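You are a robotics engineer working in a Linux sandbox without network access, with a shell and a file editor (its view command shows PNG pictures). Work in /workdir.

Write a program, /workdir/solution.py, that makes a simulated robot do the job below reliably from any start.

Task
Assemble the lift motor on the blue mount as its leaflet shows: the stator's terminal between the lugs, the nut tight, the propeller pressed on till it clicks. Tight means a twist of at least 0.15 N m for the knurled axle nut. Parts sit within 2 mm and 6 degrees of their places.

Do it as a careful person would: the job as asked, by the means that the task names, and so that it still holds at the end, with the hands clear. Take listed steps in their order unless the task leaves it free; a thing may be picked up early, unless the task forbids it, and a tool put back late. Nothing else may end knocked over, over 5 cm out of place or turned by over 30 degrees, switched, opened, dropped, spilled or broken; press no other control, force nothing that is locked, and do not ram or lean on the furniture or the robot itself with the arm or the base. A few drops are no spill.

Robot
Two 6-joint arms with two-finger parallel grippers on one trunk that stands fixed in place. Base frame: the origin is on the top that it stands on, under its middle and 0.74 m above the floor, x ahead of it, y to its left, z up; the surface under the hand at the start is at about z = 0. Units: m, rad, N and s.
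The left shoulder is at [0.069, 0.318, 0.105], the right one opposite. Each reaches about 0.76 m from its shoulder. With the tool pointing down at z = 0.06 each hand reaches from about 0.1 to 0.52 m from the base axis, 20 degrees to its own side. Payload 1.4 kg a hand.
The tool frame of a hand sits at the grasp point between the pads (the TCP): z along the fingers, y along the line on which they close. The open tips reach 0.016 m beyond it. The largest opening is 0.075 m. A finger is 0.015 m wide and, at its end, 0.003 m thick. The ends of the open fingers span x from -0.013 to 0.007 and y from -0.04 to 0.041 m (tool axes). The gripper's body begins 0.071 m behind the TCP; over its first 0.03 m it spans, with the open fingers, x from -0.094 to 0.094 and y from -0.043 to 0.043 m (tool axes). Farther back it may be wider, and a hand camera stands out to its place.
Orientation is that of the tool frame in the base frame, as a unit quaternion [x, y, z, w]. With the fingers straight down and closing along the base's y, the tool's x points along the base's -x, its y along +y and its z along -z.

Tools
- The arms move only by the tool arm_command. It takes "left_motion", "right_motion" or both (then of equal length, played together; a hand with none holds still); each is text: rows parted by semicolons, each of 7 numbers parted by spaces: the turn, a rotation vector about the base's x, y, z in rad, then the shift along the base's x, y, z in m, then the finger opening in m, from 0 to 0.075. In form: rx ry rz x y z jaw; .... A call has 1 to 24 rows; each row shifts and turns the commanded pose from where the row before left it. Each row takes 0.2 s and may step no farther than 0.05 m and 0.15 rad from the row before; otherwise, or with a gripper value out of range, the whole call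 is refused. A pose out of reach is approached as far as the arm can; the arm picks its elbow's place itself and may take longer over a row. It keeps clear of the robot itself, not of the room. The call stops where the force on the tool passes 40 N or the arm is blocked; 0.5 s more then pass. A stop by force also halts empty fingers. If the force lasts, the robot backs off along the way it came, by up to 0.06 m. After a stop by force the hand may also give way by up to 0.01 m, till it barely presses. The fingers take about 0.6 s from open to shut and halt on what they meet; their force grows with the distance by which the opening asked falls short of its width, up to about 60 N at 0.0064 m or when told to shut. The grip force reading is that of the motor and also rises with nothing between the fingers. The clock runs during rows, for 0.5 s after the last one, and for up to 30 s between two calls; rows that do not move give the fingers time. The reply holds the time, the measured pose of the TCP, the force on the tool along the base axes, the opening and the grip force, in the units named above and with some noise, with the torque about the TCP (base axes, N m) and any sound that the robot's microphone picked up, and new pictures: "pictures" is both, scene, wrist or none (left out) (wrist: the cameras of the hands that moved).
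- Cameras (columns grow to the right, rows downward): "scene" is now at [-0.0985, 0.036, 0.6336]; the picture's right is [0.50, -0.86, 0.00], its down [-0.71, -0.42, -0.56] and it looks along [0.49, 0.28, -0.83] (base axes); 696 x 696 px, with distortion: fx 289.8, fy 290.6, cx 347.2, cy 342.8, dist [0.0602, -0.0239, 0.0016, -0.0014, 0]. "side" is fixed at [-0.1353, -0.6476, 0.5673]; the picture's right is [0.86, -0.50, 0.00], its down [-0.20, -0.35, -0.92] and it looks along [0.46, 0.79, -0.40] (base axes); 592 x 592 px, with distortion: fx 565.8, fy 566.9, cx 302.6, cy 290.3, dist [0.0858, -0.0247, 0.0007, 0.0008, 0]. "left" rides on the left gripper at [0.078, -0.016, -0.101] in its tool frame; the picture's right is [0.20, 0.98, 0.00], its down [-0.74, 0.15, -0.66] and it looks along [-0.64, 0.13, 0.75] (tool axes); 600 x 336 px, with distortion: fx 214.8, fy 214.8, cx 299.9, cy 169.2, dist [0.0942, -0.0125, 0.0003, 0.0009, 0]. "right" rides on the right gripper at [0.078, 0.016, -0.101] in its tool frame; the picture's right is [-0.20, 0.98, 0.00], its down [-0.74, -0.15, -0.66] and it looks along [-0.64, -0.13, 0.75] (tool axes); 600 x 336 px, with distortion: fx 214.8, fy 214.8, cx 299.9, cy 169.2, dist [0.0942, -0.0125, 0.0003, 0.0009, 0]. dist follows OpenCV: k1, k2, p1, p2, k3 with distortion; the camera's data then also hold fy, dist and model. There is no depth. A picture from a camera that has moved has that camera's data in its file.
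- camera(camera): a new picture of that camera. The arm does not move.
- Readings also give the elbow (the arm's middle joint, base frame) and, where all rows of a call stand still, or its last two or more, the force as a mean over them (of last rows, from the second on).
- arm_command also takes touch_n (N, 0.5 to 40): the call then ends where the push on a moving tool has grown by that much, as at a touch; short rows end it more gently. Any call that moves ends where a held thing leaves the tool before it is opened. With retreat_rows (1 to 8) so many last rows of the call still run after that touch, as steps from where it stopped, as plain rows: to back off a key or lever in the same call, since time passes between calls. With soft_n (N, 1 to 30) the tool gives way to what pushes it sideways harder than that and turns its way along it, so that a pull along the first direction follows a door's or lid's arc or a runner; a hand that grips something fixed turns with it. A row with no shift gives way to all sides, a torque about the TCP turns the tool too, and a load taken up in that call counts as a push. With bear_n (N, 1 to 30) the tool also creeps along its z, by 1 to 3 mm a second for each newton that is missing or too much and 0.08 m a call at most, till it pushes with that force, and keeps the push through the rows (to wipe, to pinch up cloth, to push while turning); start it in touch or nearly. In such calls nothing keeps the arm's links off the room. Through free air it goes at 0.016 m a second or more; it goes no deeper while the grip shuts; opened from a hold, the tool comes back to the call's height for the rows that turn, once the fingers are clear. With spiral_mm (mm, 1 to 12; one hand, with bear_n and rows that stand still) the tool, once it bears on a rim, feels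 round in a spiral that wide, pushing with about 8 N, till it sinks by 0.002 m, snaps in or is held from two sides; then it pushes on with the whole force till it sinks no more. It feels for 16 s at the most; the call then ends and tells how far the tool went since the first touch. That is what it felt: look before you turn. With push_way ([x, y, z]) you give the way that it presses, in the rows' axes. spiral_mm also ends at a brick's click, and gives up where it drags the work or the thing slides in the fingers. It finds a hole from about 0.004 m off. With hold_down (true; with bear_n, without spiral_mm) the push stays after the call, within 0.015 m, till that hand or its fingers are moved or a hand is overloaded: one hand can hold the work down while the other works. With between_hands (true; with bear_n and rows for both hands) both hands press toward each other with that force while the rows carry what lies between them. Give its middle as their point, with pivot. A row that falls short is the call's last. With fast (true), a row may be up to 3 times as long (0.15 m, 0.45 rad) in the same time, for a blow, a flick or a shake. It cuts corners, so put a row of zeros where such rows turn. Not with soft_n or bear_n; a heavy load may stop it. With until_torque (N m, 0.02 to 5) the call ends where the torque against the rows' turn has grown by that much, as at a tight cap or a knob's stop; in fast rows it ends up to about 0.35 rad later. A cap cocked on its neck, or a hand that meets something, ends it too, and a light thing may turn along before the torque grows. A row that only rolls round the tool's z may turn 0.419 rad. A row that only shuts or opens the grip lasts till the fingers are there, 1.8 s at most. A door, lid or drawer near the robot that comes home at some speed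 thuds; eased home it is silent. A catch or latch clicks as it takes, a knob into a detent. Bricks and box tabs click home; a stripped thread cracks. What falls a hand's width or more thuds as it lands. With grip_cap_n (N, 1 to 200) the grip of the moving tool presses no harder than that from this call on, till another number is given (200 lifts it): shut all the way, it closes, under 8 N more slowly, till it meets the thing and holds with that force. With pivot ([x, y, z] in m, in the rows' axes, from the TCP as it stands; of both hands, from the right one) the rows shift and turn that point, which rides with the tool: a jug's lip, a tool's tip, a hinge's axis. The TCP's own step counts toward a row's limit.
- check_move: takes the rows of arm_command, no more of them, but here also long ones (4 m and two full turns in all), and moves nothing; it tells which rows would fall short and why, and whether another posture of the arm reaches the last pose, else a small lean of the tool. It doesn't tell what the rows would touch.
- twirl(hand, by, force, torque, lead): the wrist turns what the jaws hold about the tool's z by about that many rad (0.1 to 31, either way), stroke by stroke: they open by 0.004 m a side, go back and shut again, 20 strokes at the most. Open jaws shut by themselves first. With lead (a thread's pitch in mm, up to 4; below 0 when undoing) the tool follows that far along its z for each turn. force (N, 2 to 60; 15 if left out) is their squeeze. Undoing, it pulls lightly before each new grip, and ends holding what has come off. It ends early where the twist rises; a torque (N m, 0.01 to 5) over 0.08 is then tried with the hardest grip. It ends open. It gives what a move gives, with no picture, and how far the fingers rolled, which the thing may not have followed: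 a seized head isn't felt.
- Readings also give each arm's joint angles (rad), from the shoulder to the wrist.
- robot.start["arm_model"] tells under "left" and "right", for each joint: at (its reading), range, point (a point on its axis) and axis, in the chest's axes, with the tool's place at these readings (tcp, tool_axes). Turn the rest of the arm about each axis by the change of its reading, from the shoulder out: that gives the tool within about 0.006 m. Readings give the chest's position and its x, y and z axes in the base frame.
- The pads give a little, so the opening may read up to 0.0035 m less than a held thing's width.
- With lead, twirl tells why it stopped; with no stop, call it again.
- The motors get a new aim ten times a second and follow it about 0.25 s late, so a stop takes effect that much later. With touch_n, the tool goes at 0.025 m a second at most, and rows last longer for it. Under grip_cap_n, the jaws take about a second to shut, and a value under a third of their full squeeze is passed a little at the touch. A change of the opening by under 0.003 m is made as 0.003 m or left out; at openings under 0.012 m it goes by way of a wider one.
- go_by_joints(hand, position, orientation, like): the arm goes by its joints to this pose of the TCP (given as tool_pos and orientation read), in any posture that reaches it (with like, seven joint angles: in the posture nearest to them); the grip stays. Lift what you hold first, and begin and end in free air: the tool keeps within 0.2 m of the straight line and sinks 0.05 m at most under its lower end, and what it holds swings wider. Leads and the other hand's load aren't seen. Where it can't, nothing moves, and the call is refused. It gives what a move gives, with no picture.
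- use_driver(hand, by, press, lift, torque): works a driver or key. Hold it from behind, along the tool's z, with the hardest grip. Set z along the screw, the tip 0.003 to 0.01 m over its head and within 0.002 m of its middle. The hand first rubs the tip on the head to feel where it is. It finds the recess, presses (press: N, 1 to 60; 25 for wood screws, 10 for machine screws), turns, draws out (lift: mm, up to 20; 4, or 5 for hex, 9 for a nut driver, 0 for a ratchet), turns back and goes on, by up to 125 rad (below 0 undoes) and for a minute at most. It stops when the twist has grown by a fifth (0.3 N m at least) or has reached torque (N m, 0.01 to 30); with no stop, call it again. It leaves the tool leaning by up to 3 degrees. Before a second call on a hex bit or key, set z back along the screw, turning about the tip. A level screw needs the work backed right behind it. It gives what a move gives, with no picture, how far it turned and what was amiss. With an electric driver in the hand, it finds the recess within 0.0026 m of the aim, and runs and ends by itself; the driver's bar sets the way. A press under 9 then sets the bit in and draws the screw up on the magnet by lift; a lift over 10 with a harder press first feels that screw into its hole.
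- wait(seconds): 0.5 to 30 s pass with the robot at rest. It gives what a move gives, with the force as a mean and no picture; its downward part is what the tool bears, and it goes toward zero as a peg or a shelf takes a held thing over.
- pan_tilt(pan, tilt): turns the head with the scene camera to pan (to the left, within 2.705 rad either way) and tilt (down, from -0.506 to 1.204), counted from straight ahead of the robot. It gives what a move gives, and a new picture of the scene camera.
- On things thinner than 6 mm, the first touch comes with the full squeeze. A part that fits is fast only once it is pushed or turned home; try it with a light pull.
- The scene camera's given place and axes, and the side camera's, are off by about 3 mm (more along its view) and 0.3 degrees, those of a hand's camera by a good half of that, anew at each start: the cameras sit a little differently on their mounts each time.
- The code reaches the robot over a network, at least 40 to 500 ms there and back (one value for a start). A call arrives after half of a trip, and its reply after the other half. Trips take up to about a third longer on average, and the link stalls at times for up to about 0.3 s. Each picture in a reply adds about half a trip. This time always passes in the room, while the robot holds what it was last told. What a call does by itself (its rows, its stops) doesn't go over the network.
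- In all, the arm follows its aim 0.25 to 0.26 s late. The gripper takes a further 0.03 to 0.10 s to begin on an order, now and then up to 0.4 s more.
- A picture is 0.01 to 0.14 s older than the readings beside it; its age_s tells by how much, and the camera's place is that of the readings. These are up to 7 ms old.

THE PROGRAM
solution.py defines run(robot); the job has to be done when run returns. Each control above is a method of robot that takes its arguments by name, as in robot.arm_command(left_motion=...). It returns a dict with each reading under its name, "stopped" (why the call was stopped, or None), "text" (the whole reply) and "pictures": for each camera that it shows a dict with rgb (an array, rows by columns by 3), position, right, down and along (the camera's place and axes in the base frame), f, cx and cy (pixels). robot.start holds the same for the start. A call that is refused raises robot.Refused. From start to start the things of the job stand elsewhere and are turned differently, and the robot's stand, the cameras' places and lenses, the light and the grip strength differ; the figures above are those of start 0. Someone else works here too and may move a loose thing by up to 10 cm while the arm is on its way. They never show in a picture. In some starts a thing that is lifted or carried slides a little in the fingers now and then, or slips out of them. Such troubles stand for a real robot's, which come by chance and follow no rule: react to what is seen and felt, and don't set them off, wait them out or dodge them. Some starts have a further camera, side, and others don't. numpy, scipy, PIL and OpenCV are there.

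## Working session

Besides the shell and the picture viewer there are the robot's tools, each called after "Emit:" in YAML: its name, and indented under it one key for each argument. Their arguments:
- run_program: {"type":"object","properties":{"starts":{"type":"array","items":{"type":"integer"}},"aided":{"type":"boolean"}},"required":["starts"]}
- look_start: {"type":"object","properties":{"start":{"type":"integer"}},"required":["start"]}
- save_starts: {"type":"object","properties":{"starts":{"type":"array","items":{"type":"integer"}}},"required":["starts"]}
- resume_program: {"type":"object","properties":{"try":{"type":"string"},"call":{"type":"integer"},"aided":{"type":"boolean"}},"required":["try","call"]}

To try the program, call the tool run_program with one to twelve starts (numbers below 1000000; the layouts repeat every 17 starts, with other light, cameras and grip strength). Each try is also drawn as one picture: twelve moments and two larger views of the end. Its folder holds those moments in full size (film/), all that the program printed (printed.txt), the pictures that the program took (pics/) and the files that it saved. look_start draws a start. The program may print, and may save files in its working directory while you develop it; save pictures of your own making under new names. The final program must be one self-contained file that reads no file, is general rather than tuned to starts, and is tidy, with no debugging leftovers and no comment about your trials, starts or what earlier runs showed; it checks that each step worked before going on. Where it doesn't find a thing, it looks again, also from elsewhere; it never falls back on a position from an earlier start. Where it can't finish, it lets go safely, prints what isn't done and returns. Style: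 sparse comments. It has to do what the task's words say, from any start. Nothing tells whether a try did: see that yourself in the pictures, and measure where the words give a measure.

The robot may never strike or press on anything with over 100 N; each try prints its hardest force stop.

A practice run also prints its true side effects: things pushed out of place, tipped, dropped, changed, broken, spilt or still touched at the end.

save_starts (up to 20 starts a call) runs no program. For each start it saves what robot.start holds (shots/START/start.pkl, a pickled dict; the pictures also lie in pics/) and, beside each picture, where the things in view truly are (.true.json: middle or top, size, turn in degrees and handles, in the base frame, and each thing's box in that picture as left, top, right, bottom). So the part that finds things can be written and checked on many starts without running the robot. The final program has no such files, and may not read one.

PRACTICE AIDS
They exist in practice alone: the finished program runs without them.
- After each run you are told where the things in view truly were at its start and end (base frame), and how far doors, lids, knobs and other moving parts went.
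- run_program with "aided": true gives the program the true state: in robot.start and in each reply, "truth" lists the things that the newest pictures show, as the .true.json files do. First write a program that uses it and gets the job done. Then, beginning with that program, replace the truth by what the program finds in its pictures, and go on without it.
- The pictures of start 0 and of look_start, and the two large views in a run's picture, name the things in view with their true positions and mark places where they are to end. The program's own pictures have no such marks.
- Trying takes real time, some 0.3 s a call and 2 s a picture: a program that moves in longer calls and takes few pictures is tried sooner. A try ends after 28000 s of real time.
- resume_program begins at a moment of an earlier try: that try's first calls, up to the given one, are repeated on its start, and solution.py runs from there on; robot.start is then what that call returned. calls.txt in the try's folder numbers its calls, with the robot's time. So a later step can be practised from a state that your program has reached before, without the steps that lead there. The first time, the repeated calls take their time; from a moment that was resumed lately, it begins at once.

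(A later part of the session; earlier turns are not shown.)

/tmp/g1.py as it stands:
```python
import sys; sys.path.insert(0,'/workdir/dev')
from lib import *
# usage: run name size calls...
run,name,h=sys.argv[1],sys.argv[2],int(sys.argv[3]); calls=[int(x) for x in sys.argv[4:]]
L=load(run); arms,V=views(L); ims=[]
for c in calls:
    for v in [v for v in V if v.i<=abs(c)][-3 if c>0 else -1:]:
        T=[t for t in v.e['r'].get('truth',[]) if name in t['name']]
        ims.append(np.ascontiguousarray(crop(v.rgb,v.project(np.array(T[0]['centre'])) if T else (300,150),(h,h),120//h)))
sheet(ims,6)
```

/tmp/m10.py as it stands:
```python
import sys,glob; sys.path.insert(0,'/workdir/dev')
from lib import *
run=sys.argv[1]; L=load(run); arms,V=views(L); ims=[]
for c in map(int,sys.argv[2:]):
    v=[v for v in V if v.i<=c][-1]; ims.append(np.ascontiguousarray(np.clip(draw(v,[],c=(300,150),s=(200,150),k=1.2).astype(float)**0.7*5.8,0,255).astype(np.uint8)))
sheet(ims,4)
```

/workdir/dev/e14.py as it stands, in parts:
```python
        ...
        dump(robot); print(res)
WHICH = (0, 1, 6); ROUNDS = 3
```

```bash
cd /workdir/dev; sed -i 's/WHICH = (0, 1, 6)/WHICH = (0, 1)/' e14.py; ./mk.sh e14.py; cat mk.sh final.sh
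```

```text
#!/bin/sh
cd /workdir/dev; cat p[0-9]*.py dbg.py "$@" > ../solution.py; python -m py_compile ../solution.py; rm -rf ../__pycache__
#!/bin/sh
cd /workdir/dev; cat p[0-9]*.py | grep -vE '^\s*note\(|# debug$|view\.debug' > ../solution.py; python -m py_compile ../solution.py; rm -rf ../__pycache__; awk 'length>120{print FILENAME": "FNR" long"}' ../solution.py; wc -l ../solution.py
```

Emit:
run_program:
  starts: [70,71,72,73]
  aided: true

```text
start 70: the program ran to its end; ended at 365 s after 207 calls; force stops 0; side effects: none; picture: runs/030_start70/film.png
truly, at the start (base frame, m): ball bearing middle [0.206, 0.204, 0.022], turned 62.0 degrees; ball bearing middle [0.259, 0.176, 0.022], turned 62.0 degrees; brass bearing spacer middle [0.181, 0.156, 0.023], turned 62.0 degrees; copper-wound stator middle [0.248, 0.108, 0.019], turned 60.0 degrees; rotor bell middle [0.113, 0.04, 0.014], turned -107.0 degrees; knurled axle nut middle [0.352, 0.089, 0.018], turned -149.0 degrees; spinner propeller middle [0.318, 0.389, 0.02], turned 54.0 degrees; lift motor leaflet middle [0.579, 0.343, 0.133], turned -88.0 degrees; quadcopter hub plate middle [0.325, -0.42, 0.024], turned -90.0 degrees; white motor arm middle [0.38, -0.12, 0.039], turned 90.0 degrees; arm board middle [0.347, -0.12, 0.009], turned -90.0 degrees; top plate middle [0.462, -0.12, 0.023], turned 0.0 degrees; red motor arm middle [0.324, -0.12, 0.039], turned 90.0 degrees; quadcopter leaflet middle [0.596, -0.42, 0.133], turned -90.0 degrees; white motor arm middle [0.268, -0.12, 0.039], turned 90.0 degrees; motor parts board middle [0.265, 0.123, 0.012], turned -118.0 degrees
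truly, at the end (base frame, m): ball bearing middle [0.197, 0.217, 0.019], turned 28.0 degrees; ball bearing middle [0.318, 0.144, 0.012], turned -48.0 degrees; brass bearing spacer middle [0.191, 0.118, 0.014], turned 141.0 degrees; copper-wound stator middle [0.249, 0.107, 0.019], turned 60.0 degrees; rotor bell middle [0.113, 0.04, 0.014], turned -107.0 degrees; knurled axle nut middle [0.352, 0.089, 0.018], turned -148.0 degrees; spinner propeller middle [0.318, 0.389, 0.02], turned 54.0 degrees; top plate middle [0.462, -0.12, 0.023], turned 0.0 degrees; white motor arm middle [0.38, -0.12, 0.039], turned 90.0 degrees; quadcopter hub plate middle [0.325, -0.42, 0.024], turned -90.0 degrees; red motor arm middle [0.324, -0.12, 0.039], turned 90.0 degrees; arm board middle [0.347, -0.12, 0.009], turned -90.0 degrees; white motor arm middle [0.268, -0.12, 0.039], turned 90.0 degrees; red motor arm middle [0.212, -0.12, 0.039], turned 90.0 degrees; motor parts board middle [0.265, 0.122, 0.012], turned -118.0 degrees; quadcopter leaflet middle [0.596, -0.42, 0.133], turned -90.0 degrees
calls 207 clock [364.6] ['   ! 132 arm_command ["left hand out of reach, approached as far as the arm can: row 6 (ro', '132 MISHAP something held up the left arm', "140 MISHAP it isn't where it was", "147 MISHAP it isn't where it was", "176 MISHAP it isn't in sight", "206 MISHAP it isn't in sight"]
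[('bear', 0, 0, 26), ('bear', 0, 0, 21), ('bear', 0, 0, 20), ('spac', 'FAIL')]

start 71: the program ran to its end; ended at 532 s after 357 calls; force stops 0; side effects: none; picture: runs/030_start71/film.png
truly, at the start (base frame, m): ball bearing middle [0.307, -0.085, 0.022], turned 93.0 degrees; ball bearing middle [0.367, -0.083, 0.022], turned 93.0 degrees; brass bearing spacer middle [0.31, -0.14, 0.023], turned 93.0 degrees; copper-wound stator middle [0.388, -0.159, 0.019], turned -87.0 degrees; rotor bell middle [0.194, -0.111, 0.014], turned -178.0 degrees; knurled axle nut middle [0.486, -0.167, 0.018], turned 93.0 degrees; spinner propeller middle [0.241, 0.139, 0.02], turned -66.0 degrees; red motor arm middle [0.374, -0.37, 0.039], turned 90.0 degrees; white motor arm middle [0.43, -0.37, 0.039], turned 90.0 degrees; white motor arm middle [0.318, -0.37, 0.039], turned 90.0 degrees; arm board middle [0.397, -0.37, 0.009], turned -90.0 degrees; top plate middle [0.512, -0.37, 0.023], turned 0.0 degrees; red motor arm middle [0.262, -0.37, 0.039], turned 90.0 degrees; motor parts board middle [0.399, -0.126, 0.012], turned -87.0 degrees; lift motor leaflet middle [0.64, 0.013, 0.133], turned -91.0 degrees; quadcopter hub plate middle [0.375, -0.67, 0.024], turned -90.0 degrees
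truly, at the end (base frame, m): ball bearing middle [0.165, 0.082, 0.011], turned 146.0 degrees; ball bearing middle [0.471, -0.019, 0.004], turned -101.0 degrees; brass bearing spacer middle [0.41, 0.328, 0.005], turned 7.0 degrees; copper-wound stator middle [0.388, -0.159, 0.019], turned -88.0 degrees; rotor bell middle [0.194, -0.111, 0.014], turned -178.0 degrees; knurled axle nut middle [0.486, -0.167, 0.018], turned 92.0 degrees; spinner propeller middle [0.241, 0.139, 0.02], turned -66.0 degrees; white motor arm middle [0.318, -0.37, 0.039], turned 90.0 degrees; red motor arm middle [0.374, -0.37, 0.039], turned 90.0 degrees; red motor arm middle [0.262, -0.37, 0.039], turned 90.0 degrees; white motor arm middle [0.43, -0.37, 0.039], turned 90.0 degrees; arm board middle [0.397, -0.37, 0.009], turned -90.0 degrees; top plate middle [0.512, -0.37, 0.023], turned 0.0 degrees; quadcopter hub plate middle [0.375, -0.67, 0.024], turned -90.0 degrees; motor parts board middle [0.399, -0.126, 0.012], turned -88.0 degrees; lift motor leaflet middle [0.64, 0.013, 0.133], turned -91.0 degrees
calls 357 clock [532.2] ["122 MISHAP the fingers don't get round it", "323 MISHAP the fingers don't get round it"]
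[('bear', 0, 0, 25), ('bear', 0, 0, 27), ('bear', 1, 0, 48), ('spac', 0, 0, 25), ('spac', 0, 1, 49), ('spac', 1, 1, 79)]

start 72: the program ran to its end; ended at 478 s after 279 calls; force stops 0; side effects: none; picture: runs/030_start72/film.png
truly, at the start (base frame, m): ball bearing middle [0.259, -0.103, 0.022], turned 95.0 degrees; ball bearing middle [0.318, -0.097, 0.022], turned 95.0 degrees; brass bearing spacer middle [0.264, -0.158, 0.023], turned 95.0 degrees; copper-wound stator middle [0.359, -0.187, 0.019], turned 96.0 degrees; rotor bell middle [0.493, -0.141, 0.019], turned -3.0 degrees; knurled axle nut middle [0.42, -0.163, 0.018], turned 6.0 degrees; spinner propeller middle [0.427, 0.141, 0.02], turned -151.0 degrees; red motor arm middle [0.374, -0.37, 0.039], turned 90.0 degrees; white motor arm middle [0.43, -0.37, 0.039], turned 90.0 degrees; white motor arm middle [0.318, -0.37, 0.039], turned 90.0 degrees; arm board middle [0.397, -0.37, 0.009], turned -90.0 degrees; top plate middle [0.512, -0.37, 0.023], turned 0.0 degrees; red motor arm middle [0.262, -0.37, 0.039], turned 90.0 degrees; motor parts board middle [0.352, -0.139, 0.012], turned -85.0 degrees; lift motor leaflet middle [0.64, 0.038, 0.133], turned -90.0 degrees; quadcopter hub plate middle [0.375, -0.67, 0.024], turned -90.0 degrees
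truly, at the end (base frame, m): ball bearing middle [0.259, -0.102, 0.022], turned 95.0 degrees; ball bearing middle [0.373, -0.057, 0.009], turned 174.0 degrees; brass bearing spacer middle [0.231, -0.016, 0.005], turned 12.0 degrees; copper-wound stator middle [0.36, -0.186, 0.019], turned 96.0 degrees; rotor bell middle [0.494, -0.14, 0.019], turned -4.0 degrees; knurled axle nut middle [0.42, -0.163, 0.018], turned 6.0 degrees; spinner propeller middle [0.427, 0.141, 0.02], turned -151.0 degrees; motor parts board middle [0.353, -0.139, 0.012], turned -85.0 degrees; red motor arm middle [0.262, -0.37, 0.039], turned 90.0 degrees; white motor arm middle [0.318, -0.37, 0.039], turned 90.0 degrees; red motor arm middle [0.374, -0.37, 0.039], turned 90.0 degrees; lift motor leaflet middle [0.64, 0.038, 0.133], turned -90.0 degrees; white motor arm middle [0.43, -0.37, 0.039], turned 90.0 degrees; arm board middle [0.397, -0.37, 0.009], turned -90.0 degrees; red signal plug middle [-0.088, 0.311, 0.007], turned 0.0 degrees
calls 279 clock [478.0] []
[('bear', 0, 0, 27), ('bear', 0, 0, 25), ('bear', 0, 0, 25), ('spac', 0, 1, 51), ('spac', 0, 0, 29), ('spac', 0, 0, 19)]

start 73: the program ran to its end; ended at 641 s after 350 calls; force stops 0; side effects: none; picture: runs/030_start73/film.png
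truly, at the start (base frame, m): ball bearing middle [0.13, 0.178, 0.022], turned 75.0 degrees; ball bearing middle [0.188, 0.163, 0.022], turned 75.0 degrees; brass bearing spacer middle [0.116, 0.125, 0.023], turned 75.0 degrees; copper-wound stator middle [0.174, 0.083, 0.019], turned 160.0 degrees; rotor bell middle [0.322, 0.175, 0.019], turned 40.0 degrees; knurled axle nut middle [0.301, 0.056, 0.018], turned -24.0 degrees; spinner propeller middle [0.269, 0.403, 0.02], turned -119.0 degrees; lift motor leaflet middle [0.527, 0.217, 0.133], turned -91.0 degrees; quadcopter leaflet middle [0.546, -0.42, 0.133], turned -90.0 degrees; top plate middle [0.412, -0.12, 0.023], turned 0.0 degrees; quadcopter hub plate middle [0.275, -0.42, 0.024], turned -90.0 degrees; white motor arm middle [0.33, -0.12, 0.039], turned 90.0 degrees; arm board middle [0.297, -0.12, 0.009], turned -90.0 degrees; red motor arm middle [0.274, -0.12, 0.039], turned 90.0 degrees; white motor arm middle [0.218, -0.12, 0.039], turned 90.0 degrees; motor parts board middle [0.205, 0.111, 0.012], turned -105.0 degrees
truly, at the end (base frame, m): ball bearing middle [0.167, 0.169, 0.012], turned 36.0 degrees; ball bearing middle [0.2, 0.158, 0.018], turned 55.0 degrees; brass bearing spacer middle [0.253, 0.588, 0.005], turned -35.0 degrees; copper-wound stator middle [0.174, 0.084, 0.019], turned 160.0 degrees; rotor bell middle [0.322, 0.175, 0.019], turned 40.0 degrees; knurled axle nut middle [0.301, 0.056, 0.018], turned -24.0 degrees; spinner propeller middle [0.27, 0.404, 0.02], turned -119.0 degrees; quadcopter hub plate middle [0.275, -0.42, 0.024], turned -90.0 degrees; quadcopter leaflet middle [0.546, -0.42, 0.133], turned -90.0 degrees; arm board middle [0.297, -0.12, 0.009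], turned -90.0 degrees; white motor arm middle [0.33, -0.12, 0.039], turned 90.0 degrees; red motor arm middle [0.274, -0.12, 0.039], turned 90.0 degrees; flight controller middle [0.362, -0.665, 0.016], turned -90.0 degrees; clip-in battery middle [0.422, -0.662, 0.021], turned -90.0 degrees; white motor arm middle [0.218, -0.12, 0.039], turned 90.0 degrees; top plate middle [0.412, -0.12, 0.023], turned 0.0 degrees
calls 350 clock [641.3] ['   ! 25 arm_command ["left hand out of reach, approached as far as the arm can: row 9 (row', '25 MISHAP something held up the left arm', '   ! 80 arm_command ["left hand out of reach, approached as far as the arm can: row 10 (ro', "149 MISHAP it isn't in sight", "181 MISHAP it isn't in sight", '   ! 196 arm_command ["left hand out of reach, approached as far as the arm can: row 7 (ro']
[('bear', 0, 0, 19), ('bear', 0, 0, 25), ('bear', 0, 0, 25), ('spac', 0, 1, 49), ('spac', 0, 0, 49), ('spac', 0, 0, 31)]
```

```bash
cd /workdir; sed -n '/^11[0-9] == spacer/,$p' runs/030_start70/notes.txt | cut -c1-200 | head -50; echo; awk '$1>=95 && $1<=150' runs/030_start70/notes.txt | cut -c1-200 | head -60; echo ==73; awk '$1>=115 && $1<=215' runs/030_start73/notes.txt | grep -E "lies|inspect|MISHAP|==" | cut -c1-200; echo ==71;  awk '($1>=100 && $1<=123)||($1>=300 && $1<=324)' runs/030_start71/notes.txt | cut -c1-200
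```

```text
116 == spacer 0
119 inspect 0.816 0.808 [179.2 156.4 25.6] None T(181 156 z18-28 t0 y62.0)
119 plan left 0.120 0.030 0.000 0.000
122 measure 1.000 [181.4 156.4 25.4] [0.1 0.2] None T(181 156 z18-28 t0 y62.0)
122  miss [2.9 1.4 -1.2]
124 measure 0.962 [182.0 156.4 25.6] [0.3 0.3] None T(181 156 z18-28 t0 y62.0)
124  miss [0.3 1.4 -0.8]
126 measure 0.962 [181.1 156.4 26.4] [0.5 0.4] None T(181 156 z18-28 t0 y62.0)
126  miss [-0.3 0.4 -0.2]
127 grip 0.012
128  held 1.000 [1.1 0.6 8.2] [-37.2 -0.2] 1.000 [1.5 0.6 7.5] 
   ! 132 arm_command ["left hand out of reach, approached as far as the arm can: row 6 (row 6: the arm would meet the robot's body; short by 0.002 m and 0.087 rad)"]
132 MISHAP something held up the left arm
135 == spacer 0
137 inspect 0.849 0.577 [187.9 123.8 23.9] None T(191 118 z5-24 t90 y141.0)
137 plan left 0.359 0.030 0.400 0.000
140 measure 0.385 [190.9 120.2 23.5] [0.1 0.3] None T(191 118 z5-24 t90 y141.0)
140 MISHAP it isn't where it was
140 == spacer 1
144 inspect 0.847 0.538 [187.6 122.7 23.6] None T(191 118 z5-24 t90 y141.0)
144 plan left 0.582 0.030 0.400 0.200
147 measure 0.308 [189.3 121.0 24.0] [0.0 0.0] None T(191 118 z5-24 t90 y141.0)
147 MISHAP it isn't where it was
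147 == spacer 2
151 inspect 0.863 0.423 [186.5 123.3 23.3] None T(191 118 z5-24 t90 y141.0)
151 inspect 0.579 0.333 [187.1 -25.7 26.4] None T(191 118 z5-24 t90 y141.0)
151 inspect 0.496 0.154 [239.4 -24.1 27.7] None T(191 118 z5-24 t90 y141.0)
174 inspect 0.580 0.154 [438.8 -38.6 24.0] None T(191 118 z5-24 t90 y141.0)
174 inspect 0.537 0.000 [362.0 -118.0 24.0] None T(191 118 z5-24 t90 y141.0)
174 inspect 0.526 0.077 [251.6 -58.0 24.0] None T(191 118 z5-24 t90 y141.0)
176 inspect 0.658 0.269 [492.4 -51.5 24.8] None T(191 118 z5-24 t90 y141.0)
176 inspect 0.649 0.000 [432.0 -48.0 24.0] None T(191 118 z5-24 t90 y141.0)
176 inspect 0.579 0.192 [459.9 -48.3 24.7] None T(191 118 z5-24 t90 y141.0)
176 MISHAP it isn't in sight
176 == spacer 3
180 inspect 0.846 0.308 [187.7 121.8 24.5] None T(191 118 z5-24 t90 y141.0)
180 inspect 0.557 0.312 [255.9 -28.1 26.5] None T(191 118 z5-24 t90 y141.0)
180 inspect 0.308 0.192 [244.9 128.8 28.4] None T(191 118 z5-24 t90 y141.0)
204 inspect 0.697 0.346 [486.2 -46.1 25.5] None T(191 118 z5-24 t90 y141.0)
204 inspect 0.675 0.269 [272.3 91.5 26.4] None T(191 118 z5-24 t90 y141.0)
204 inspect 0.623 0.154 [380.2 -45.7 27.3] None T(191 118 z5-24 t90 y141.0)
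206 inspect 0.673 0.190 [445.4 -42.9 24.5] None T(191 118 z5-24 t90 y141.0)
206 inspect 0.664 0.154 [492.1 -49.2 25.1] None T(191 118 z5-24 t90 y141.0)
206 MISHAP it isn't in sight

96 lies 0.852 [318.7 118.7 12.0] 0.000 0.000 T(320 119 z8-15 t0 y-47.0)
98 inspect 1 1.000 [318.8 118.3 15.6] None T(320 119 z8-15 t0 y-47.0)
98 plan left 0.120 0.030 0.000 0.000
101 measure 1.000 [319.5 118.5 16.4] [0.0 0.5] None T(320 119 z8-15 t0 y-47.0)
101  miss [1.0 0.7 2.3]
103 measure 1.000 [319.8 118.9 17.0] [-0.0 0.6] None T(320 119 z8-15 t0 y-47.0)
103  miss [1.4 0.2 -0.2]
104 grip 0.020
105  held 1.000 [-0.7 0.5 10.8] [-18.1 -1.5] 1.000 [-0.4 0.5 10.3] 
111  enter [2.3 -155.0 -0.1] [-2.6 1.4 3.7]
112  enter [2.2 -155.0 -0.5] [-2.6 1.1 5.7]
113  enter [2.2 -155.1 -0.4] [-2.9 1.7 7.6]
116 == spacer 0
119 inspect 0.816 0.808 [179.2 156.4 25.6] None T(181 156 z18-28 t0 y62.0)
119 plan left 0.120 0.030 0.000 0.000
122 measure 1.000 [181.4 156.4 25.4] [0.1 0.2] None T(181 156 z18-28 t0 y62.0)
122  miss [2.9 1.4 -1.2]
124 measure 0.962 [182.0 156.4 25.6] [0.3 0.3] None T(181 156 z18-28 t0 y62.0)
124  miss [0.3 1.4 -0.8]
126 measure 0.962 [181.1 156.4 26.4] [0.5 0.4] None T(181 156 z18-28 t0 y62.0)
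126  miss [-0.3 0.4 -0.2]
127 grip 0.012
128  held 1.000 [1.1 0.6 8.2] [-37.2 -0.2] 1.000 [1.5 0.6 7.5] 
132 MISHAP something held up the left arm
135 == spacer 0
137 inspect 0.849 0.577 [187.9 123.8 23.9] None T(191 118 z5-24 t90 y141.0)
137 plan left 0.359 0.030 0.400 0.000
140 measure 0.385 [190.9 120.2 23.5] [0.1 0.3] None T(191 118 z5-24 t90 y141.0)
140 MISHAP it isn't where it was
140 == spacer 1
144 inspect 0.847 0.538 [187.6 122.7 23.6] None T(191 118 z5-24 t90 y141.0)
144 plan left 0.582 0.030 0.400 0.200
147 measure 0.308 [189.3 121.0 24.0] [0.0 0.0] None T(191 118 z5-24 t90 y141.0)
147 MISHAP it isn't where it was
147 == spacer 2
==73
118 == spacer 0
121 inspect 0.754 0.385 [120.3 131.7 24.7] None T(116 126 z18-28 t0 y75.0)
121 inspect 0.515 0.385 [187.7 117.1 24.7] None T(116 126 z18-28 t0 y75.0)
121 inspect 0.453 0.286 [203.3 -18.1 28.4] None T(116 126 z18-28 t0 y75.0)
145 inspect 0.584 0.308 [453.3 -34.6 24.5] None T(116 126 z18-28 t0 y75.0)
145 inspect 0.584 0.308 [451.5 -57.1 26.2] None T(116 126 z18-28 t0 y75.0)
145 inspect 0.551 0.192 [417.3 -41.9 26.4] None T(116 126 z18-28 t0 y75.0)
147 inspect 0.643 0.000 [442.0 -40.0 24.0] None T(116 126 z18-28 t0 y75.0)
147 inspect 0.591 0.269 [409.5 -33.2 23.8] None T(116 126 z18-28 t0 y75.0)
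147 inspect 0.522 0.192 [307.8 -90.6 21.9] None T(116 126 z18-28 t0 y75.0)
149 inspect 0.650 0.346 [449.4 -51.6 25.3] None T(116 126 z18-28 t0 y75.0)
149 inspect 0.614 0.192 [385.5 -37.7 24.4] None T(116 126 z18-28 t0 y75.0)
149 inspect 0.593 0.154 [415.2 -41.7 24.9] None T(116 126 z18-28 t0 y75.0)
149 MISHAP it isn't in sight
149 == spacer 1
153 inspect 0.724 0.385 [184.7 118.5 25.1] None T(116 126 z18-28 t0 y75.0)
153 inspect 0.678 0.385 [120.2 131.6 23.7] None T(116 126 z18-28 t0 y75.0)
153 inspect 0.560 0.423 [142.6 -20.1 27.0] None T(116 126 z18-28 t0 y75.0)
177 inspect 0.584 0.346 [453.0 -33.9 24.5] None T(116 126 z18-28 t0 y75.0)
177 inspect 0.575 0.269 [452.9 -56.5 25.4] None T(116 126 z18-28 t0 y75.0)
177 inspect 0.543 0.115 [418.1 -34.8 24.3] None T(116 126 z18-28 t0 y75.0)
179 inspect 0.657 0.154 [445.6 -43.5 25.4] None T(116 126 z18-28 t0 y75.0)
179 inspect 0.597 0.154 [413.6 -34.1 24.5] None T(116 126 z18-28 t0 y75.0)
179 inspect 0.521 0.077 [206.7 -52.9 23.8] None T(116 126 z18-28 t0 y75.0)
181 inspect 0.646 0.269 [449.5 -48.4 25.3] None T(116 126 z18-28 t0 y75.0)
181 inspect 0.622 0.125 [380.7 -38.6 23.6] None T(116 126 z18-28 t0 y75.0)
181 inspect 0.590 0.231 [414.6 -42.4 24.8] None T(116 126 z18-28 t0 y75.0)
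181 MISHAP it isn't in sight
181 == spacer 2
185 inspect 0.855 0.846 [122.0 131.3 25.8] None T(116 126 z18-28 t0 y75.0)
200 == spacer 0
209 lies 0.781 [138.7 107.3 16.0] 90.000 0.000 T(134 102 z5-24 t90 y92.0)
==71
105 == bearing 0
113 lies 0.768 [488.9 -36.7 2.0] 7.448 0.000 T(493 -32 z0-7 t0 y-101.0)
115 inspect 1 1.000 [488.8 -35.5 5.3] None T(493 -32 z0-7 t0 y-101.0)
115 plan right 2.101 0.250 -1.000 0.000
118 measure 1.000 [488.7 -34.7 5.6] [-0.5 0.7] None T(493 -32 z0-7 t0 y-101.0)
118  miss [0.2 -0.5 4.1]
120 measure 1.000 [488.6 -35.8 6.3] [-1.2 1.3] None T(493 -32 z0-7 t0 y-101.0)
120  miss [1.4 0.3 -9.9]
122 measure 1.000 [488.4 -36.0 4.3] [-1.4 2.1] None T(493 -32 z0-7 t0 y-101.0)
122  miss [1.6 0.1 -10.1]
122 MISHAP the fingers don't get round it
122 == bearing 1
301 lies 0.757 [415.1 350.3 0.0] 10.534 -135.000 T(417 354 z0-10 t180 y0.0)
303 inspect 1 0.654 [417.0 349.6 4.1] None T(417 354 z0-10 t180 y0.0)
303 plan left 0.551 0.030 1.200 0.000
306 measure 0.962 [416.0 350.6 1.7] [0.0 -0.1] None T(417 354 z0-10 t180 y0.0)
306  miss [-1.6 1.8 -1.5]
308 measure 0.962 [415.2 350.9 2.5] [0.2 -0.2] None T(417 354 z0-10 t180 y0.0)
308  miss [0.9 1.8 -4.7]
310 measure 0.962 [415.1 351.5 1.8] [0.2 -0.2] None T(417 354 z0-10 t180 y0.0)
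310  miss [0.8 2.2 -5.1]
312 measure 1.000 [415.8 350.5 2.6] [0.2 -0.2] None T(417 354 z0-10 t180 y0.0)
312  miss [-1.3 -1.3 -7.1]
314 measure 1.000 [415.1 350.3 2.1] [0.1 -0.3] None T(417 354 z0-10 t180 y0.0)
314  miss [-2.5 -2.0 -5.1]
316 measure 1.000 [415.0 349.7 1.9] [0.0 -0.3] None T(417 354 z0-10 t180 y0.0)
316  miss [-2.6 -1.9 -5.3]
318 measure 1.000 [415.5 349.4 3.1] [0.1 -0.3] None T(417 354 z0-10 t180 y0.0)
318  miss [1.4 -0.1 -5.9]
320 measure 0.808 [415.7 348.8 2.8] [0.2 -0.4] None T(417 354 z0-10 t180 y0.0)
320  miss [-1.0 -0.4 -4.5]
322 measure 0.769 [415.6 348.5 2.9] [0.3 -0.5] None T(417 354 z0-10 t180 y0.0)
322  miss [-1.0 -0.5 -4.4]
323 MISHAP the fingers don't get round it
323 == spacer 1
```

```bash
cd /workdir; python /tmp/m10.py 030_start73 121 153 185 188 && cp pics/a.png pics/b.png; python /tmp/g1.py 030_start73 brass 30 -121 -153 -185 -188; sed -n '/^185 insp/,/^200/p' runs/030_start73/notes.txt | cut -c1-160
```

```text
185 inspect 0.855 0.846 [122.0 131.3 25.8] None T(116 126 z18-28 t0 y75.0)
185 plan left 0.309 0.030 0.600 0.400
188 measure 0.923 [121.0 130.5 29.0] [0.4 0.3] None T(116 126 z18-28 t0 y75.0)
188  miss [-1.9 0.3 2.2]
190 measure 0.846 [120.8 129.9 28.9] [0.4 0.3] None T(116 126 z18-28 t0 y75.0)
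190  miss [-0.9 0.4 -1.9]
191 grip 0.012
192  held 0.917 [1.9 0.6 9.9] [-35.9 3.8] 0.917 [2.0 0.6 9.6] 
   ! 196 arm_command ["left hand out of reach, approached as far as the arm can: row 7 (row 7: the arm would meet the robot's body; short by 0.001 m and 0.07 ra
200 == spacer 0
```

View /workdir/pics/b.png

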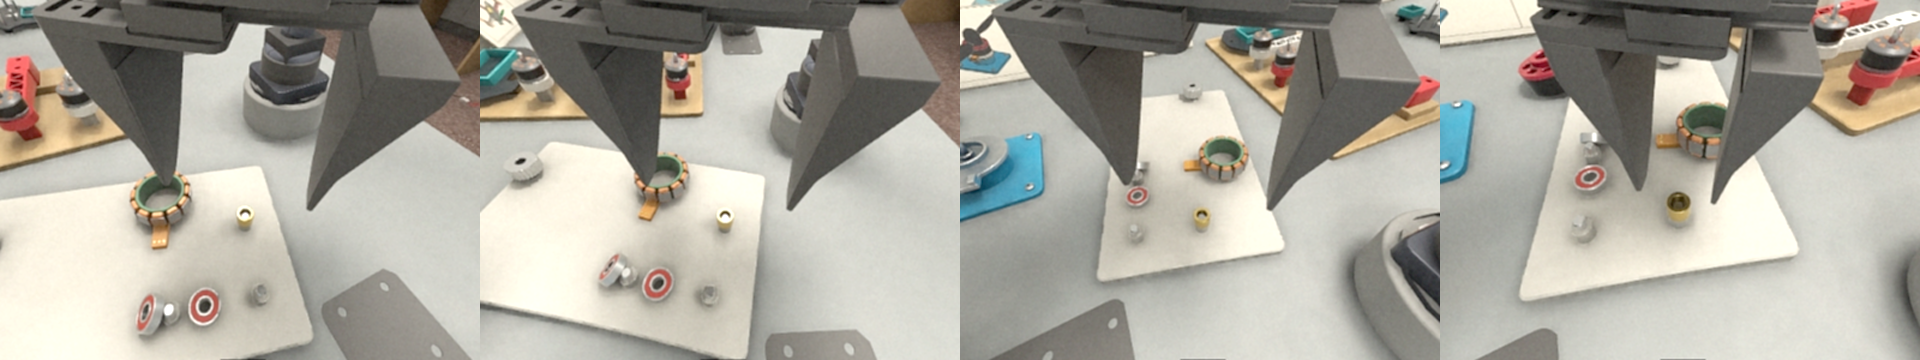

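View /workdir/pics/a.png

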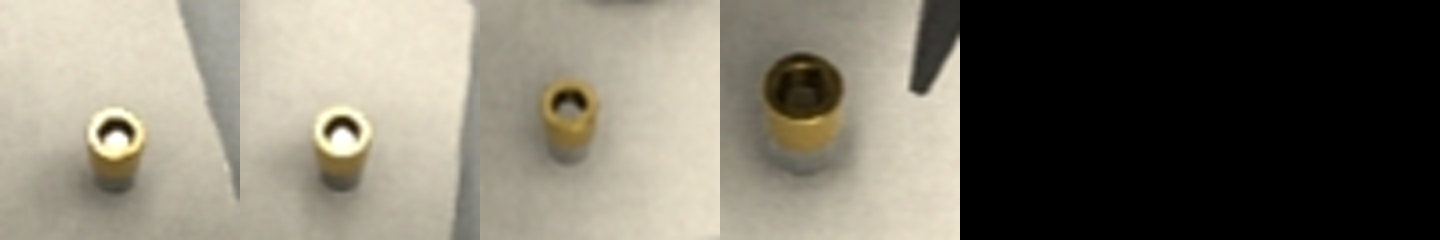

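```bash
cd /workdir/dev; cat p3_vis.py; sed -n 60,170p p7_plan.py
```

```text
def tint(view, name):
    """A colour feature of the picture, white-balanced on its grey parts."""
    if "rgb" not in view.cache:
        rgb = view.rgb.astype(np.float32)
        pixels = rgb[::4, ::4].reshape(-1, 3)
        level = pixels.mean(1)
        pale = pixels[(level > np.percentile(level, 45)) & (np.ptp(pixels, axis=1) < 0.3 * level)]
        pale = pale if len(pale) > 200 else pixels
        cast = np.median(pale / pale.mean(1, keepdims=True), axis=0)
        view.cache["rgb"] = rgb / (cast * np.percentile(pale.mean(1), 30))
    if name not in view.cache:
        r, g, b = np.moveaxis(blur(view.cache["rgb"], 0.6), 2, 0)
        level = (r + g + b) / 3
        view.cache[name] = {
            "light": lambda: level,
            "dark": lambda: -np.minimum(np.max([r, g, b], axis=0), 0.9),
            "blue": lambda: b - r,
            "red": lambda: r - (g + b) / 2,
            "yellow": lambda: (r + g) / 2 - b,
            "green": lambda: g - r,
            "brass": lambda: (g - b) / (level + 0.3),
            "any": lambda: np.log(np.dstack([r, g, b]) + 0.2) / 1.7,
        }[name]()
    return view.cache[name]


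def normals(view, points, tangents, outwards):
    uv = view.project(points)
    along = view.project(points + tangents * 1e-4) - uv
    across = np.c_[along[:, 1], -along[:, 0]] / (norm(along, axis=1)[:, None] + 1e-12)
    side = (across * (view.project(points + outwards * 1e-4) - uv)).sum(1)
    return uv, across * np.where(side < 0, -1, 1)[:, None]


def contrast(image, inner, outer):
    """How far the image falls between two places; with several layers, how much it changes."""
    fall = sample(image, inner) - sample(image, outer)
    return norm(fall, axis=-1) if image.ndim == 3 else fall


def seek_edges(image, uv, across, reach):
    """The steepest fall of the image along each normal: its place and its height."""
    steps = np.arange(-reach - 1, reach + 1.01, 0.25)
    line = uv[:, None] + steps[None, :, None] * across[:, None]
    fall = contrast(image, line[:, :-8], line[:, 8:])
    best = fall.argmax(1)
    rows, k = np.arange(len(uv)), np.clip(best, 1, fall.shape[1] - 2)
    a, b, c = fall[rows, k - 1], fall[rows, k], fall[rows, k + 1]
    offset = steps[4 + k] + 0.25 * np.clip((a - c) / np.minimum(2 * (a - 2 * b + c), -1e-9), -1, 1)
    return uv + offset[:, None] * across, np.where(best == k, b, 0)


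def refine(residuals, x, prior, spread, scale, robust=True, rounds=3):
    """Gauss-Newton. Returns the estimate, the information in the data, and the residuals."""
    weight = np.diag(1 / np.asarray(spread) ** 2)
    for _ in range(rounds):
        r = residuals(x)
        J = np.array([(residuals(x + d) - r) / 1e-5 for d in np.eye(len(x)) * 1e-5]).T
        w = 1 / (1 + (r / scale) ** 2) ** 2 / (2 * scale) ** 2 if robust else np.full(len(r), scale ** -2)
        information = J.T @ (J * w[:, None])
        x = x - np.linalg.solve(information + weight, J.T @ (r * w) + weight @ (x - prior))
    return x, information, residuals(x)


class Mount:
    """The blue mount. Heights are above the bench."""
    HALF, PLATE_NEAR, PLATE_FAR = 0.050, 0.003, 0.0054
    SCREW, SCREW_TOP = 0.040, 0.01055
    FLANGE_R, FLANGE = 0.03115, 0.0301
    TIP = 0.0702

    def __init__(self, centre, yaw):
        self.centre, self.yaw = np.array([centre[0], centre[1], 0.0]), yaw
        self.tip = self.centre + UP * self.TIP

    def outline(self, eye):
        """Points on the borders of the blue area, with the way out of it."""
        points, outwards = [], []
        for way in flat(self.yaw + np.arange(4) * np.pi / 2):
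            z = self.PLATE_NEAR if (eye - self.centre) @ way > self.HALF else self.PLATE_FAR
            for s in np.linspace(-0.04, 0.04, 27):
                points.append(way * self.HALF + np.cross(UP, way) * s + UP * z)
                outwards.append(way)
        for way in flat(self.yaw + np.radians(np.arange(-148, 149, 4))):
            points.append(way * self.FLANGE_R + UP * self.FLANGE)
            outwards.append(-way)
        return np.array(points) + self.centre, np.array(outwards)

    def screws(self):
        corners = flat(self.yaw + np.pi / 4 + np.arange(4) * np.pi / 2)
        return self.centre + corners * self.SCREW * np.sqrt(2) + UP * self.SCREW_TOP

    def align(self, view, reach):
        """Turn the view so that the plate's outline lies roughly on the blue area."""
        blue = np.clip(tint(view, "blue") / (tint(view, "light") + 0.1) / 0.6, 0, 1)
        mask = np.full(blue.shape, 0, np.float32)
        corners = self.centre + flat(self.yaw + np.pi / 4 + np.arange(4) * np.pi / 2) * self.HALF * np.sqrt(2)
        rim = np.concatenate([np.linspace(corners[i - 1], corners[i], 6) for i in range(4)]) + UP * self.PLATE_FAR
        flange = self.centre + flat(np.arange(0, 6.28, 0.2)) * self.FLANGE_R + UP * self.FLANGE
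        cv2.fillPoly(mask, [view.project(rim).round().astype(np.int32)], 1.0)
        cv2.fillPoly(mask, [view.project(flange).round().astype(np.int32)], 0.0)
        padded = cv2.copyMakeBorder(blue.astype(np.float32) - 0.3, *[reach] * 4, cv2.BORDER_CONSTANT, value=0)
        dv, du = np.unravel_index(cv2.matchTemplate(padded, mask, cv2.TM_CCORR).argmax(), (2 * reach + 1,) * 2)
        uv = view.project(self.centre)
        seen, aimed = view.rays([uv + [du - reach, dv - reach], uv])
        view.R = rot(np.cross(seen / norm(seen), aimed / norm(aimed))) @ view.R

    def track(self, view, shift, turn):
        """Correct the view's pose against the mount, from a guess good to `shift` and `turn`."""
        pivot, t0, R0 = self.tip, view.t.copy(), view.R.copy()

        def place(x):
            view.R, view.t = rot(x[3:]) @ R0, pivot + x[:3] + rot(x[3:]) @ (t0 - pivot)

        self.align(view, int(np.clip(2000 * shift + 300 * turn, 8, 60)))
        x = np.r_[0.0, 0.0, 0.0, rotvec(view.R @ R0.T)]
        x[:3] = t0 - pivot - rot(x[3:]) @ (t0 - pivot)
        blue, light = tint(view, "blue"), tint(view, "light")
        pits = blur(light, 2.0) - blur(light, 0.5)
        grid = np.stack(np.meshgrid(*[np.arange(-2, 2.01, 0.2)] * 2), -1).reshape(-1, 2)
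        for reach in (10, 6, 3, 2, 1.5):
            place(x)
            points, outwards = self.outline(view.t)
            uv, across = normals(view, points, np.cross(UP, outwards), outwards)
            found, fall = seek_edges(blue, uv, across, reach)
            beyond = found + 3 * across
            good = (view.shows(uv) & (fall > 0.16) & (sample(light, beyond) > 0.5)
                    & (np.abs(sample(blue, beyond)) < 0.2))
            heads, seen = [], []
            for screw in self.screws() if reach < 3 else []:
                near = view.project(screw) + grid
                depth = map_coordinates(pits, near.T[::-1], order=3, prefilter=False, mode="nearest")
                if view.shows(near).all() and depth.max() > 0.06 and np.abs(grid[depth.argmax()]).max() < 1.9:
                    heads.append(screw)
                    seen.append(near[depth.argmax()])

            def residuals(x):
                place(x)
                edges = ((view.project(points[good]) - found[good]) * across[good]).sum(1)
                dots = (view.project(np.reshape(heads, (-1, 3))) - np.reshape(seen, (-1, 2))).ravel()
                return np.r_[edges, dots, dots, dots, dots]

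            x, information, r = refine(residuals, x, np.zeros(6), [shift] * 3 + [turn] * 3, max(0.5, reach / 4))
        doubt = np.linalg.inv(information + np.eye(6)) + np.diag([0.0005] * 3 + [0.003] * 3) ** 2
        view.weight = np.linalg.cholesky(np.linalg.inv(doubt)).T
        view.support = int((np.abs(r[:good.sum()]) < 0.6).sum())
        view.debug = (found[good], np.reshape(seen, (-1, 2)), r)
        return view.support >= (27 if heads else 35)
    def cost(self, p, R, gap, rise):
        roll = wrap(heading_of(R) - self.arm.outward(p))
        if abs(roll) > 1.9:
            return np.inf
        margin = flat(self.arm.outward(p)) * 0.006
        q = self.arm.solve(p + margin + UP * rise, R)
        if q is None or self.arm.solve(p - margin, R, q) is None:
            return np.inf
        hand = hand_points(gap)
        points = p + hand @ R.T
        if points[hand[:, 2] < -0.03, 2].min() < 0.01:
            return np.inf
        on_motor = norm((p - self.mount.centre)[:2]) < 0.012
        cylinders = self.obstacles if on_motor else np.r_[self.obstacles, self.motor]
        beside = norm(points[:, None, :2] - cylinders[:, :2], axis=2) - cylinders[:, 2]
        room = np.maximum(beside, points[:, 2:] - cylinders[:, 3]).min(0)
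        # The leaflet stands behind the work.
        overhang = max(points[:, 0].max() - max(p[0], self.mount.centre[0] + 0.07) - 0.05, 0)
        return 3 * (np.maximum(1 - room / 0.012, 0) ** 2).sum() + 20 * overhang + 0.3 * roll ** 2 + self.chance()

    def vantage(self, point, height, rolls):
        """A pose from which the camera looks down at a point."""
        options = []
        for pitch in PITCHES + (0.6,):
            for heading in self.arm.outward(point) + rolls:
                p, R = np.r_[point[:2], height] - flat(heading) * 0.03, attitude(heading, pitch)
                options.append((2 * pitch + self.cost(p, R, OPEN, 0), p, R))
        cost, p, R = min(options, key=lambda option: option[0])
        return (p, R) if cost < np.inf else None

    def transfer(self, step, found):
        """The tool's axes for taking the part and its heading over the axle, or None."""
        seated = Place(self.mount.centre + UP * (step.entry + step.shape.height))

        @functools.cache
        def take(heading, pitch):
            R = tilted(found.axis) @ attitude(heading, pitch)
            return self.cost(step.grasp(found, R), R, step.opening, step.depth + 0.012)

        @functools.cache
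        def put(heading, pitch):
            R = attitude(heading, pitch)
            return self.cost(step.grasp(seated, R), R, step.opening, 0.012)

        lugs = self.mount.yaw + np.pi
        if step.shape is STATOR:
            pairs = [(bearing_of(found.way) + turn, lugs + turn) for turn in np.arange(12) * np.pi / 6]
        elif step.shape is PROPELLER:
            pairs = [(bearing_of(found.way) + turn + one, lugs + turn + other)
                     for turn in (-0.5, 0.5) for one in (0, np.pi) for other in (0, np.pi)]
        else:
            pairs = [(self.arm.outward(found.top) + one, self.arm.outward(seated.top) + other)
                     for one in ROLLS for other in ROLLS]
        cost, pitch, first, second = min((4 * pitch + take(first, pitch) + put(second, pitch), pitch, first, second)
                                         for pitch in PITCHES for first, second in pairs)
        note("plan", self.arm.side, cost, pitch, wrap(first - self.arm.outward(found.top)), wrap(second - self.arm.outward(seated.top)))
        return (tilted(found.axis) @ attitude(first, pitch), second) if cost < np.inf else None

    def free_spots(self, room):
        """Bare places near the mount, where the hand has play."""
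        off = np.abs(norm(BENCH - self.arm.base[:2], axis=-1) - 0.29)
        x, y = np.moveaxis(BENCH - self.mount.centre[:2], 2, 0)
        usable = (off < 0.07) & (BENCH[..., 0] > 0.16) & (norm(BENCH, axis=-1) > 0.2) & (x < 0.09) & (abs(y) < 0.3)
        score, spots = (np.minimum(room, 0.08) + 0.01 - 0.1 * off) * usable, []
        for _ in range(6):
            spots.append(np.r_[BENCH.reshape(-1, 2)[score.argmax()], 0])
            score *= norm(BENCH - spots[-1][:2], axis=-1) > 0.04
        return spots

    def overturn(self, step, middle, axis, way, room):
        """Poses for taking a tipped part across its level diameter, and for setting it down more upright."""
        shape, outward, inverted = step.shape, self.arm.outward, axis[2] < -0.8
        headings = bearing_of(axis) + np.array([0, np.pi])
        if inverted:
            headings = outward(middle) + ROLLS[::2] if way is None else bearing_of(way) + np.array([1.57, -1.57])

        def option(point, heading, pitch):
            R = attitude(heading, pitch)
            p = point - R @ [-0.001, 0, 0.006]
            return self.cost(p, R, step.opening, 0.025), pitch, p, R

        def crowding(points, margin):
            gaps = sample(room, (points[:, 1::-1] - BENCH[0, 0, ::-1]) / CELL)
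            return np.maximum(1 - gaps / margin, 0).max()

        takes, puts, pitches = [], [], np.linspace(-0.88, 0.88, 17)
        for heading in headings[np.abs(wrap(headings - outward(middle))) < 1.7]:
            for pitch in pitches:
                lean = wrap(np.arctan2(-axis @ flat(heading), axis[2]) - pitch)
                # The spinner is held on that side of the blades from which the fingers come.
                along = {NUT: 0.003, PROPELLER: 0.005 if abs(lean) < 1.7 else -0.019}.get(shape, 0)
                cost, _, *pose = option(middle + axis * along, heading, pitch)
                takes.append((cost + 6 * (shape is PROPELLER and 1.45 < abs(lean) < 2.4), lean, pose))
        height = shape.radius if inverted else max(shape.height / 2 + 0.004, 0.011)
        for spot in self.free_spots(room):
            for heading in outward(spot) + np.array([-1.6, -1.3, 1.3, 1.6]):
                span = np.outer(np.linspace(-0.14, 0.14, 15), flat(heading + np.pi / 2)) * (shape is PROPELLER)
                crowd = 8 * crowding(spot[None], shape.radius + 0.035) + 5 * crowding(spot + span, 0.025)
                options = [option(spot + UP * height, heading, pitch) for pitch in pitches[::2]]
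                # It may take a second turn, for which the hand has to lean both ways there.
                crowd += min(options[1][0] + options[-2][0], 10) * (0.5 if axis[2] < 0.5 else 0)
                puts += [(cost + crowd + crowding(p + HAND @ R.T, 0.02), pitch, (p, R)) for cost, pitch, p, R in options]
        period = np.pi if shape in REVERSIBLE else 2 * np.pi
        plans = [(first + second + 6 * max(abs(wrap(lean + pitch, period)), 0.1), take, put)
                 for first, lean, take in takes for second, pitch, put in puts]
        cost, take, put = min(plans, key=lambda plan: plan[0], default=(np.inf, None, None))
        note("overturn", self.arm.side, cost, *[(p, round(wrap(heading_of(R) - outward(p)), 2), round(np.arcsin(R[:, 2] @ flat(heading_of(R))), 2))[i] for p, R in ((take, put) if take else ()) for i in range(3)])
        return (take, put) if cost < np.inf else None
```

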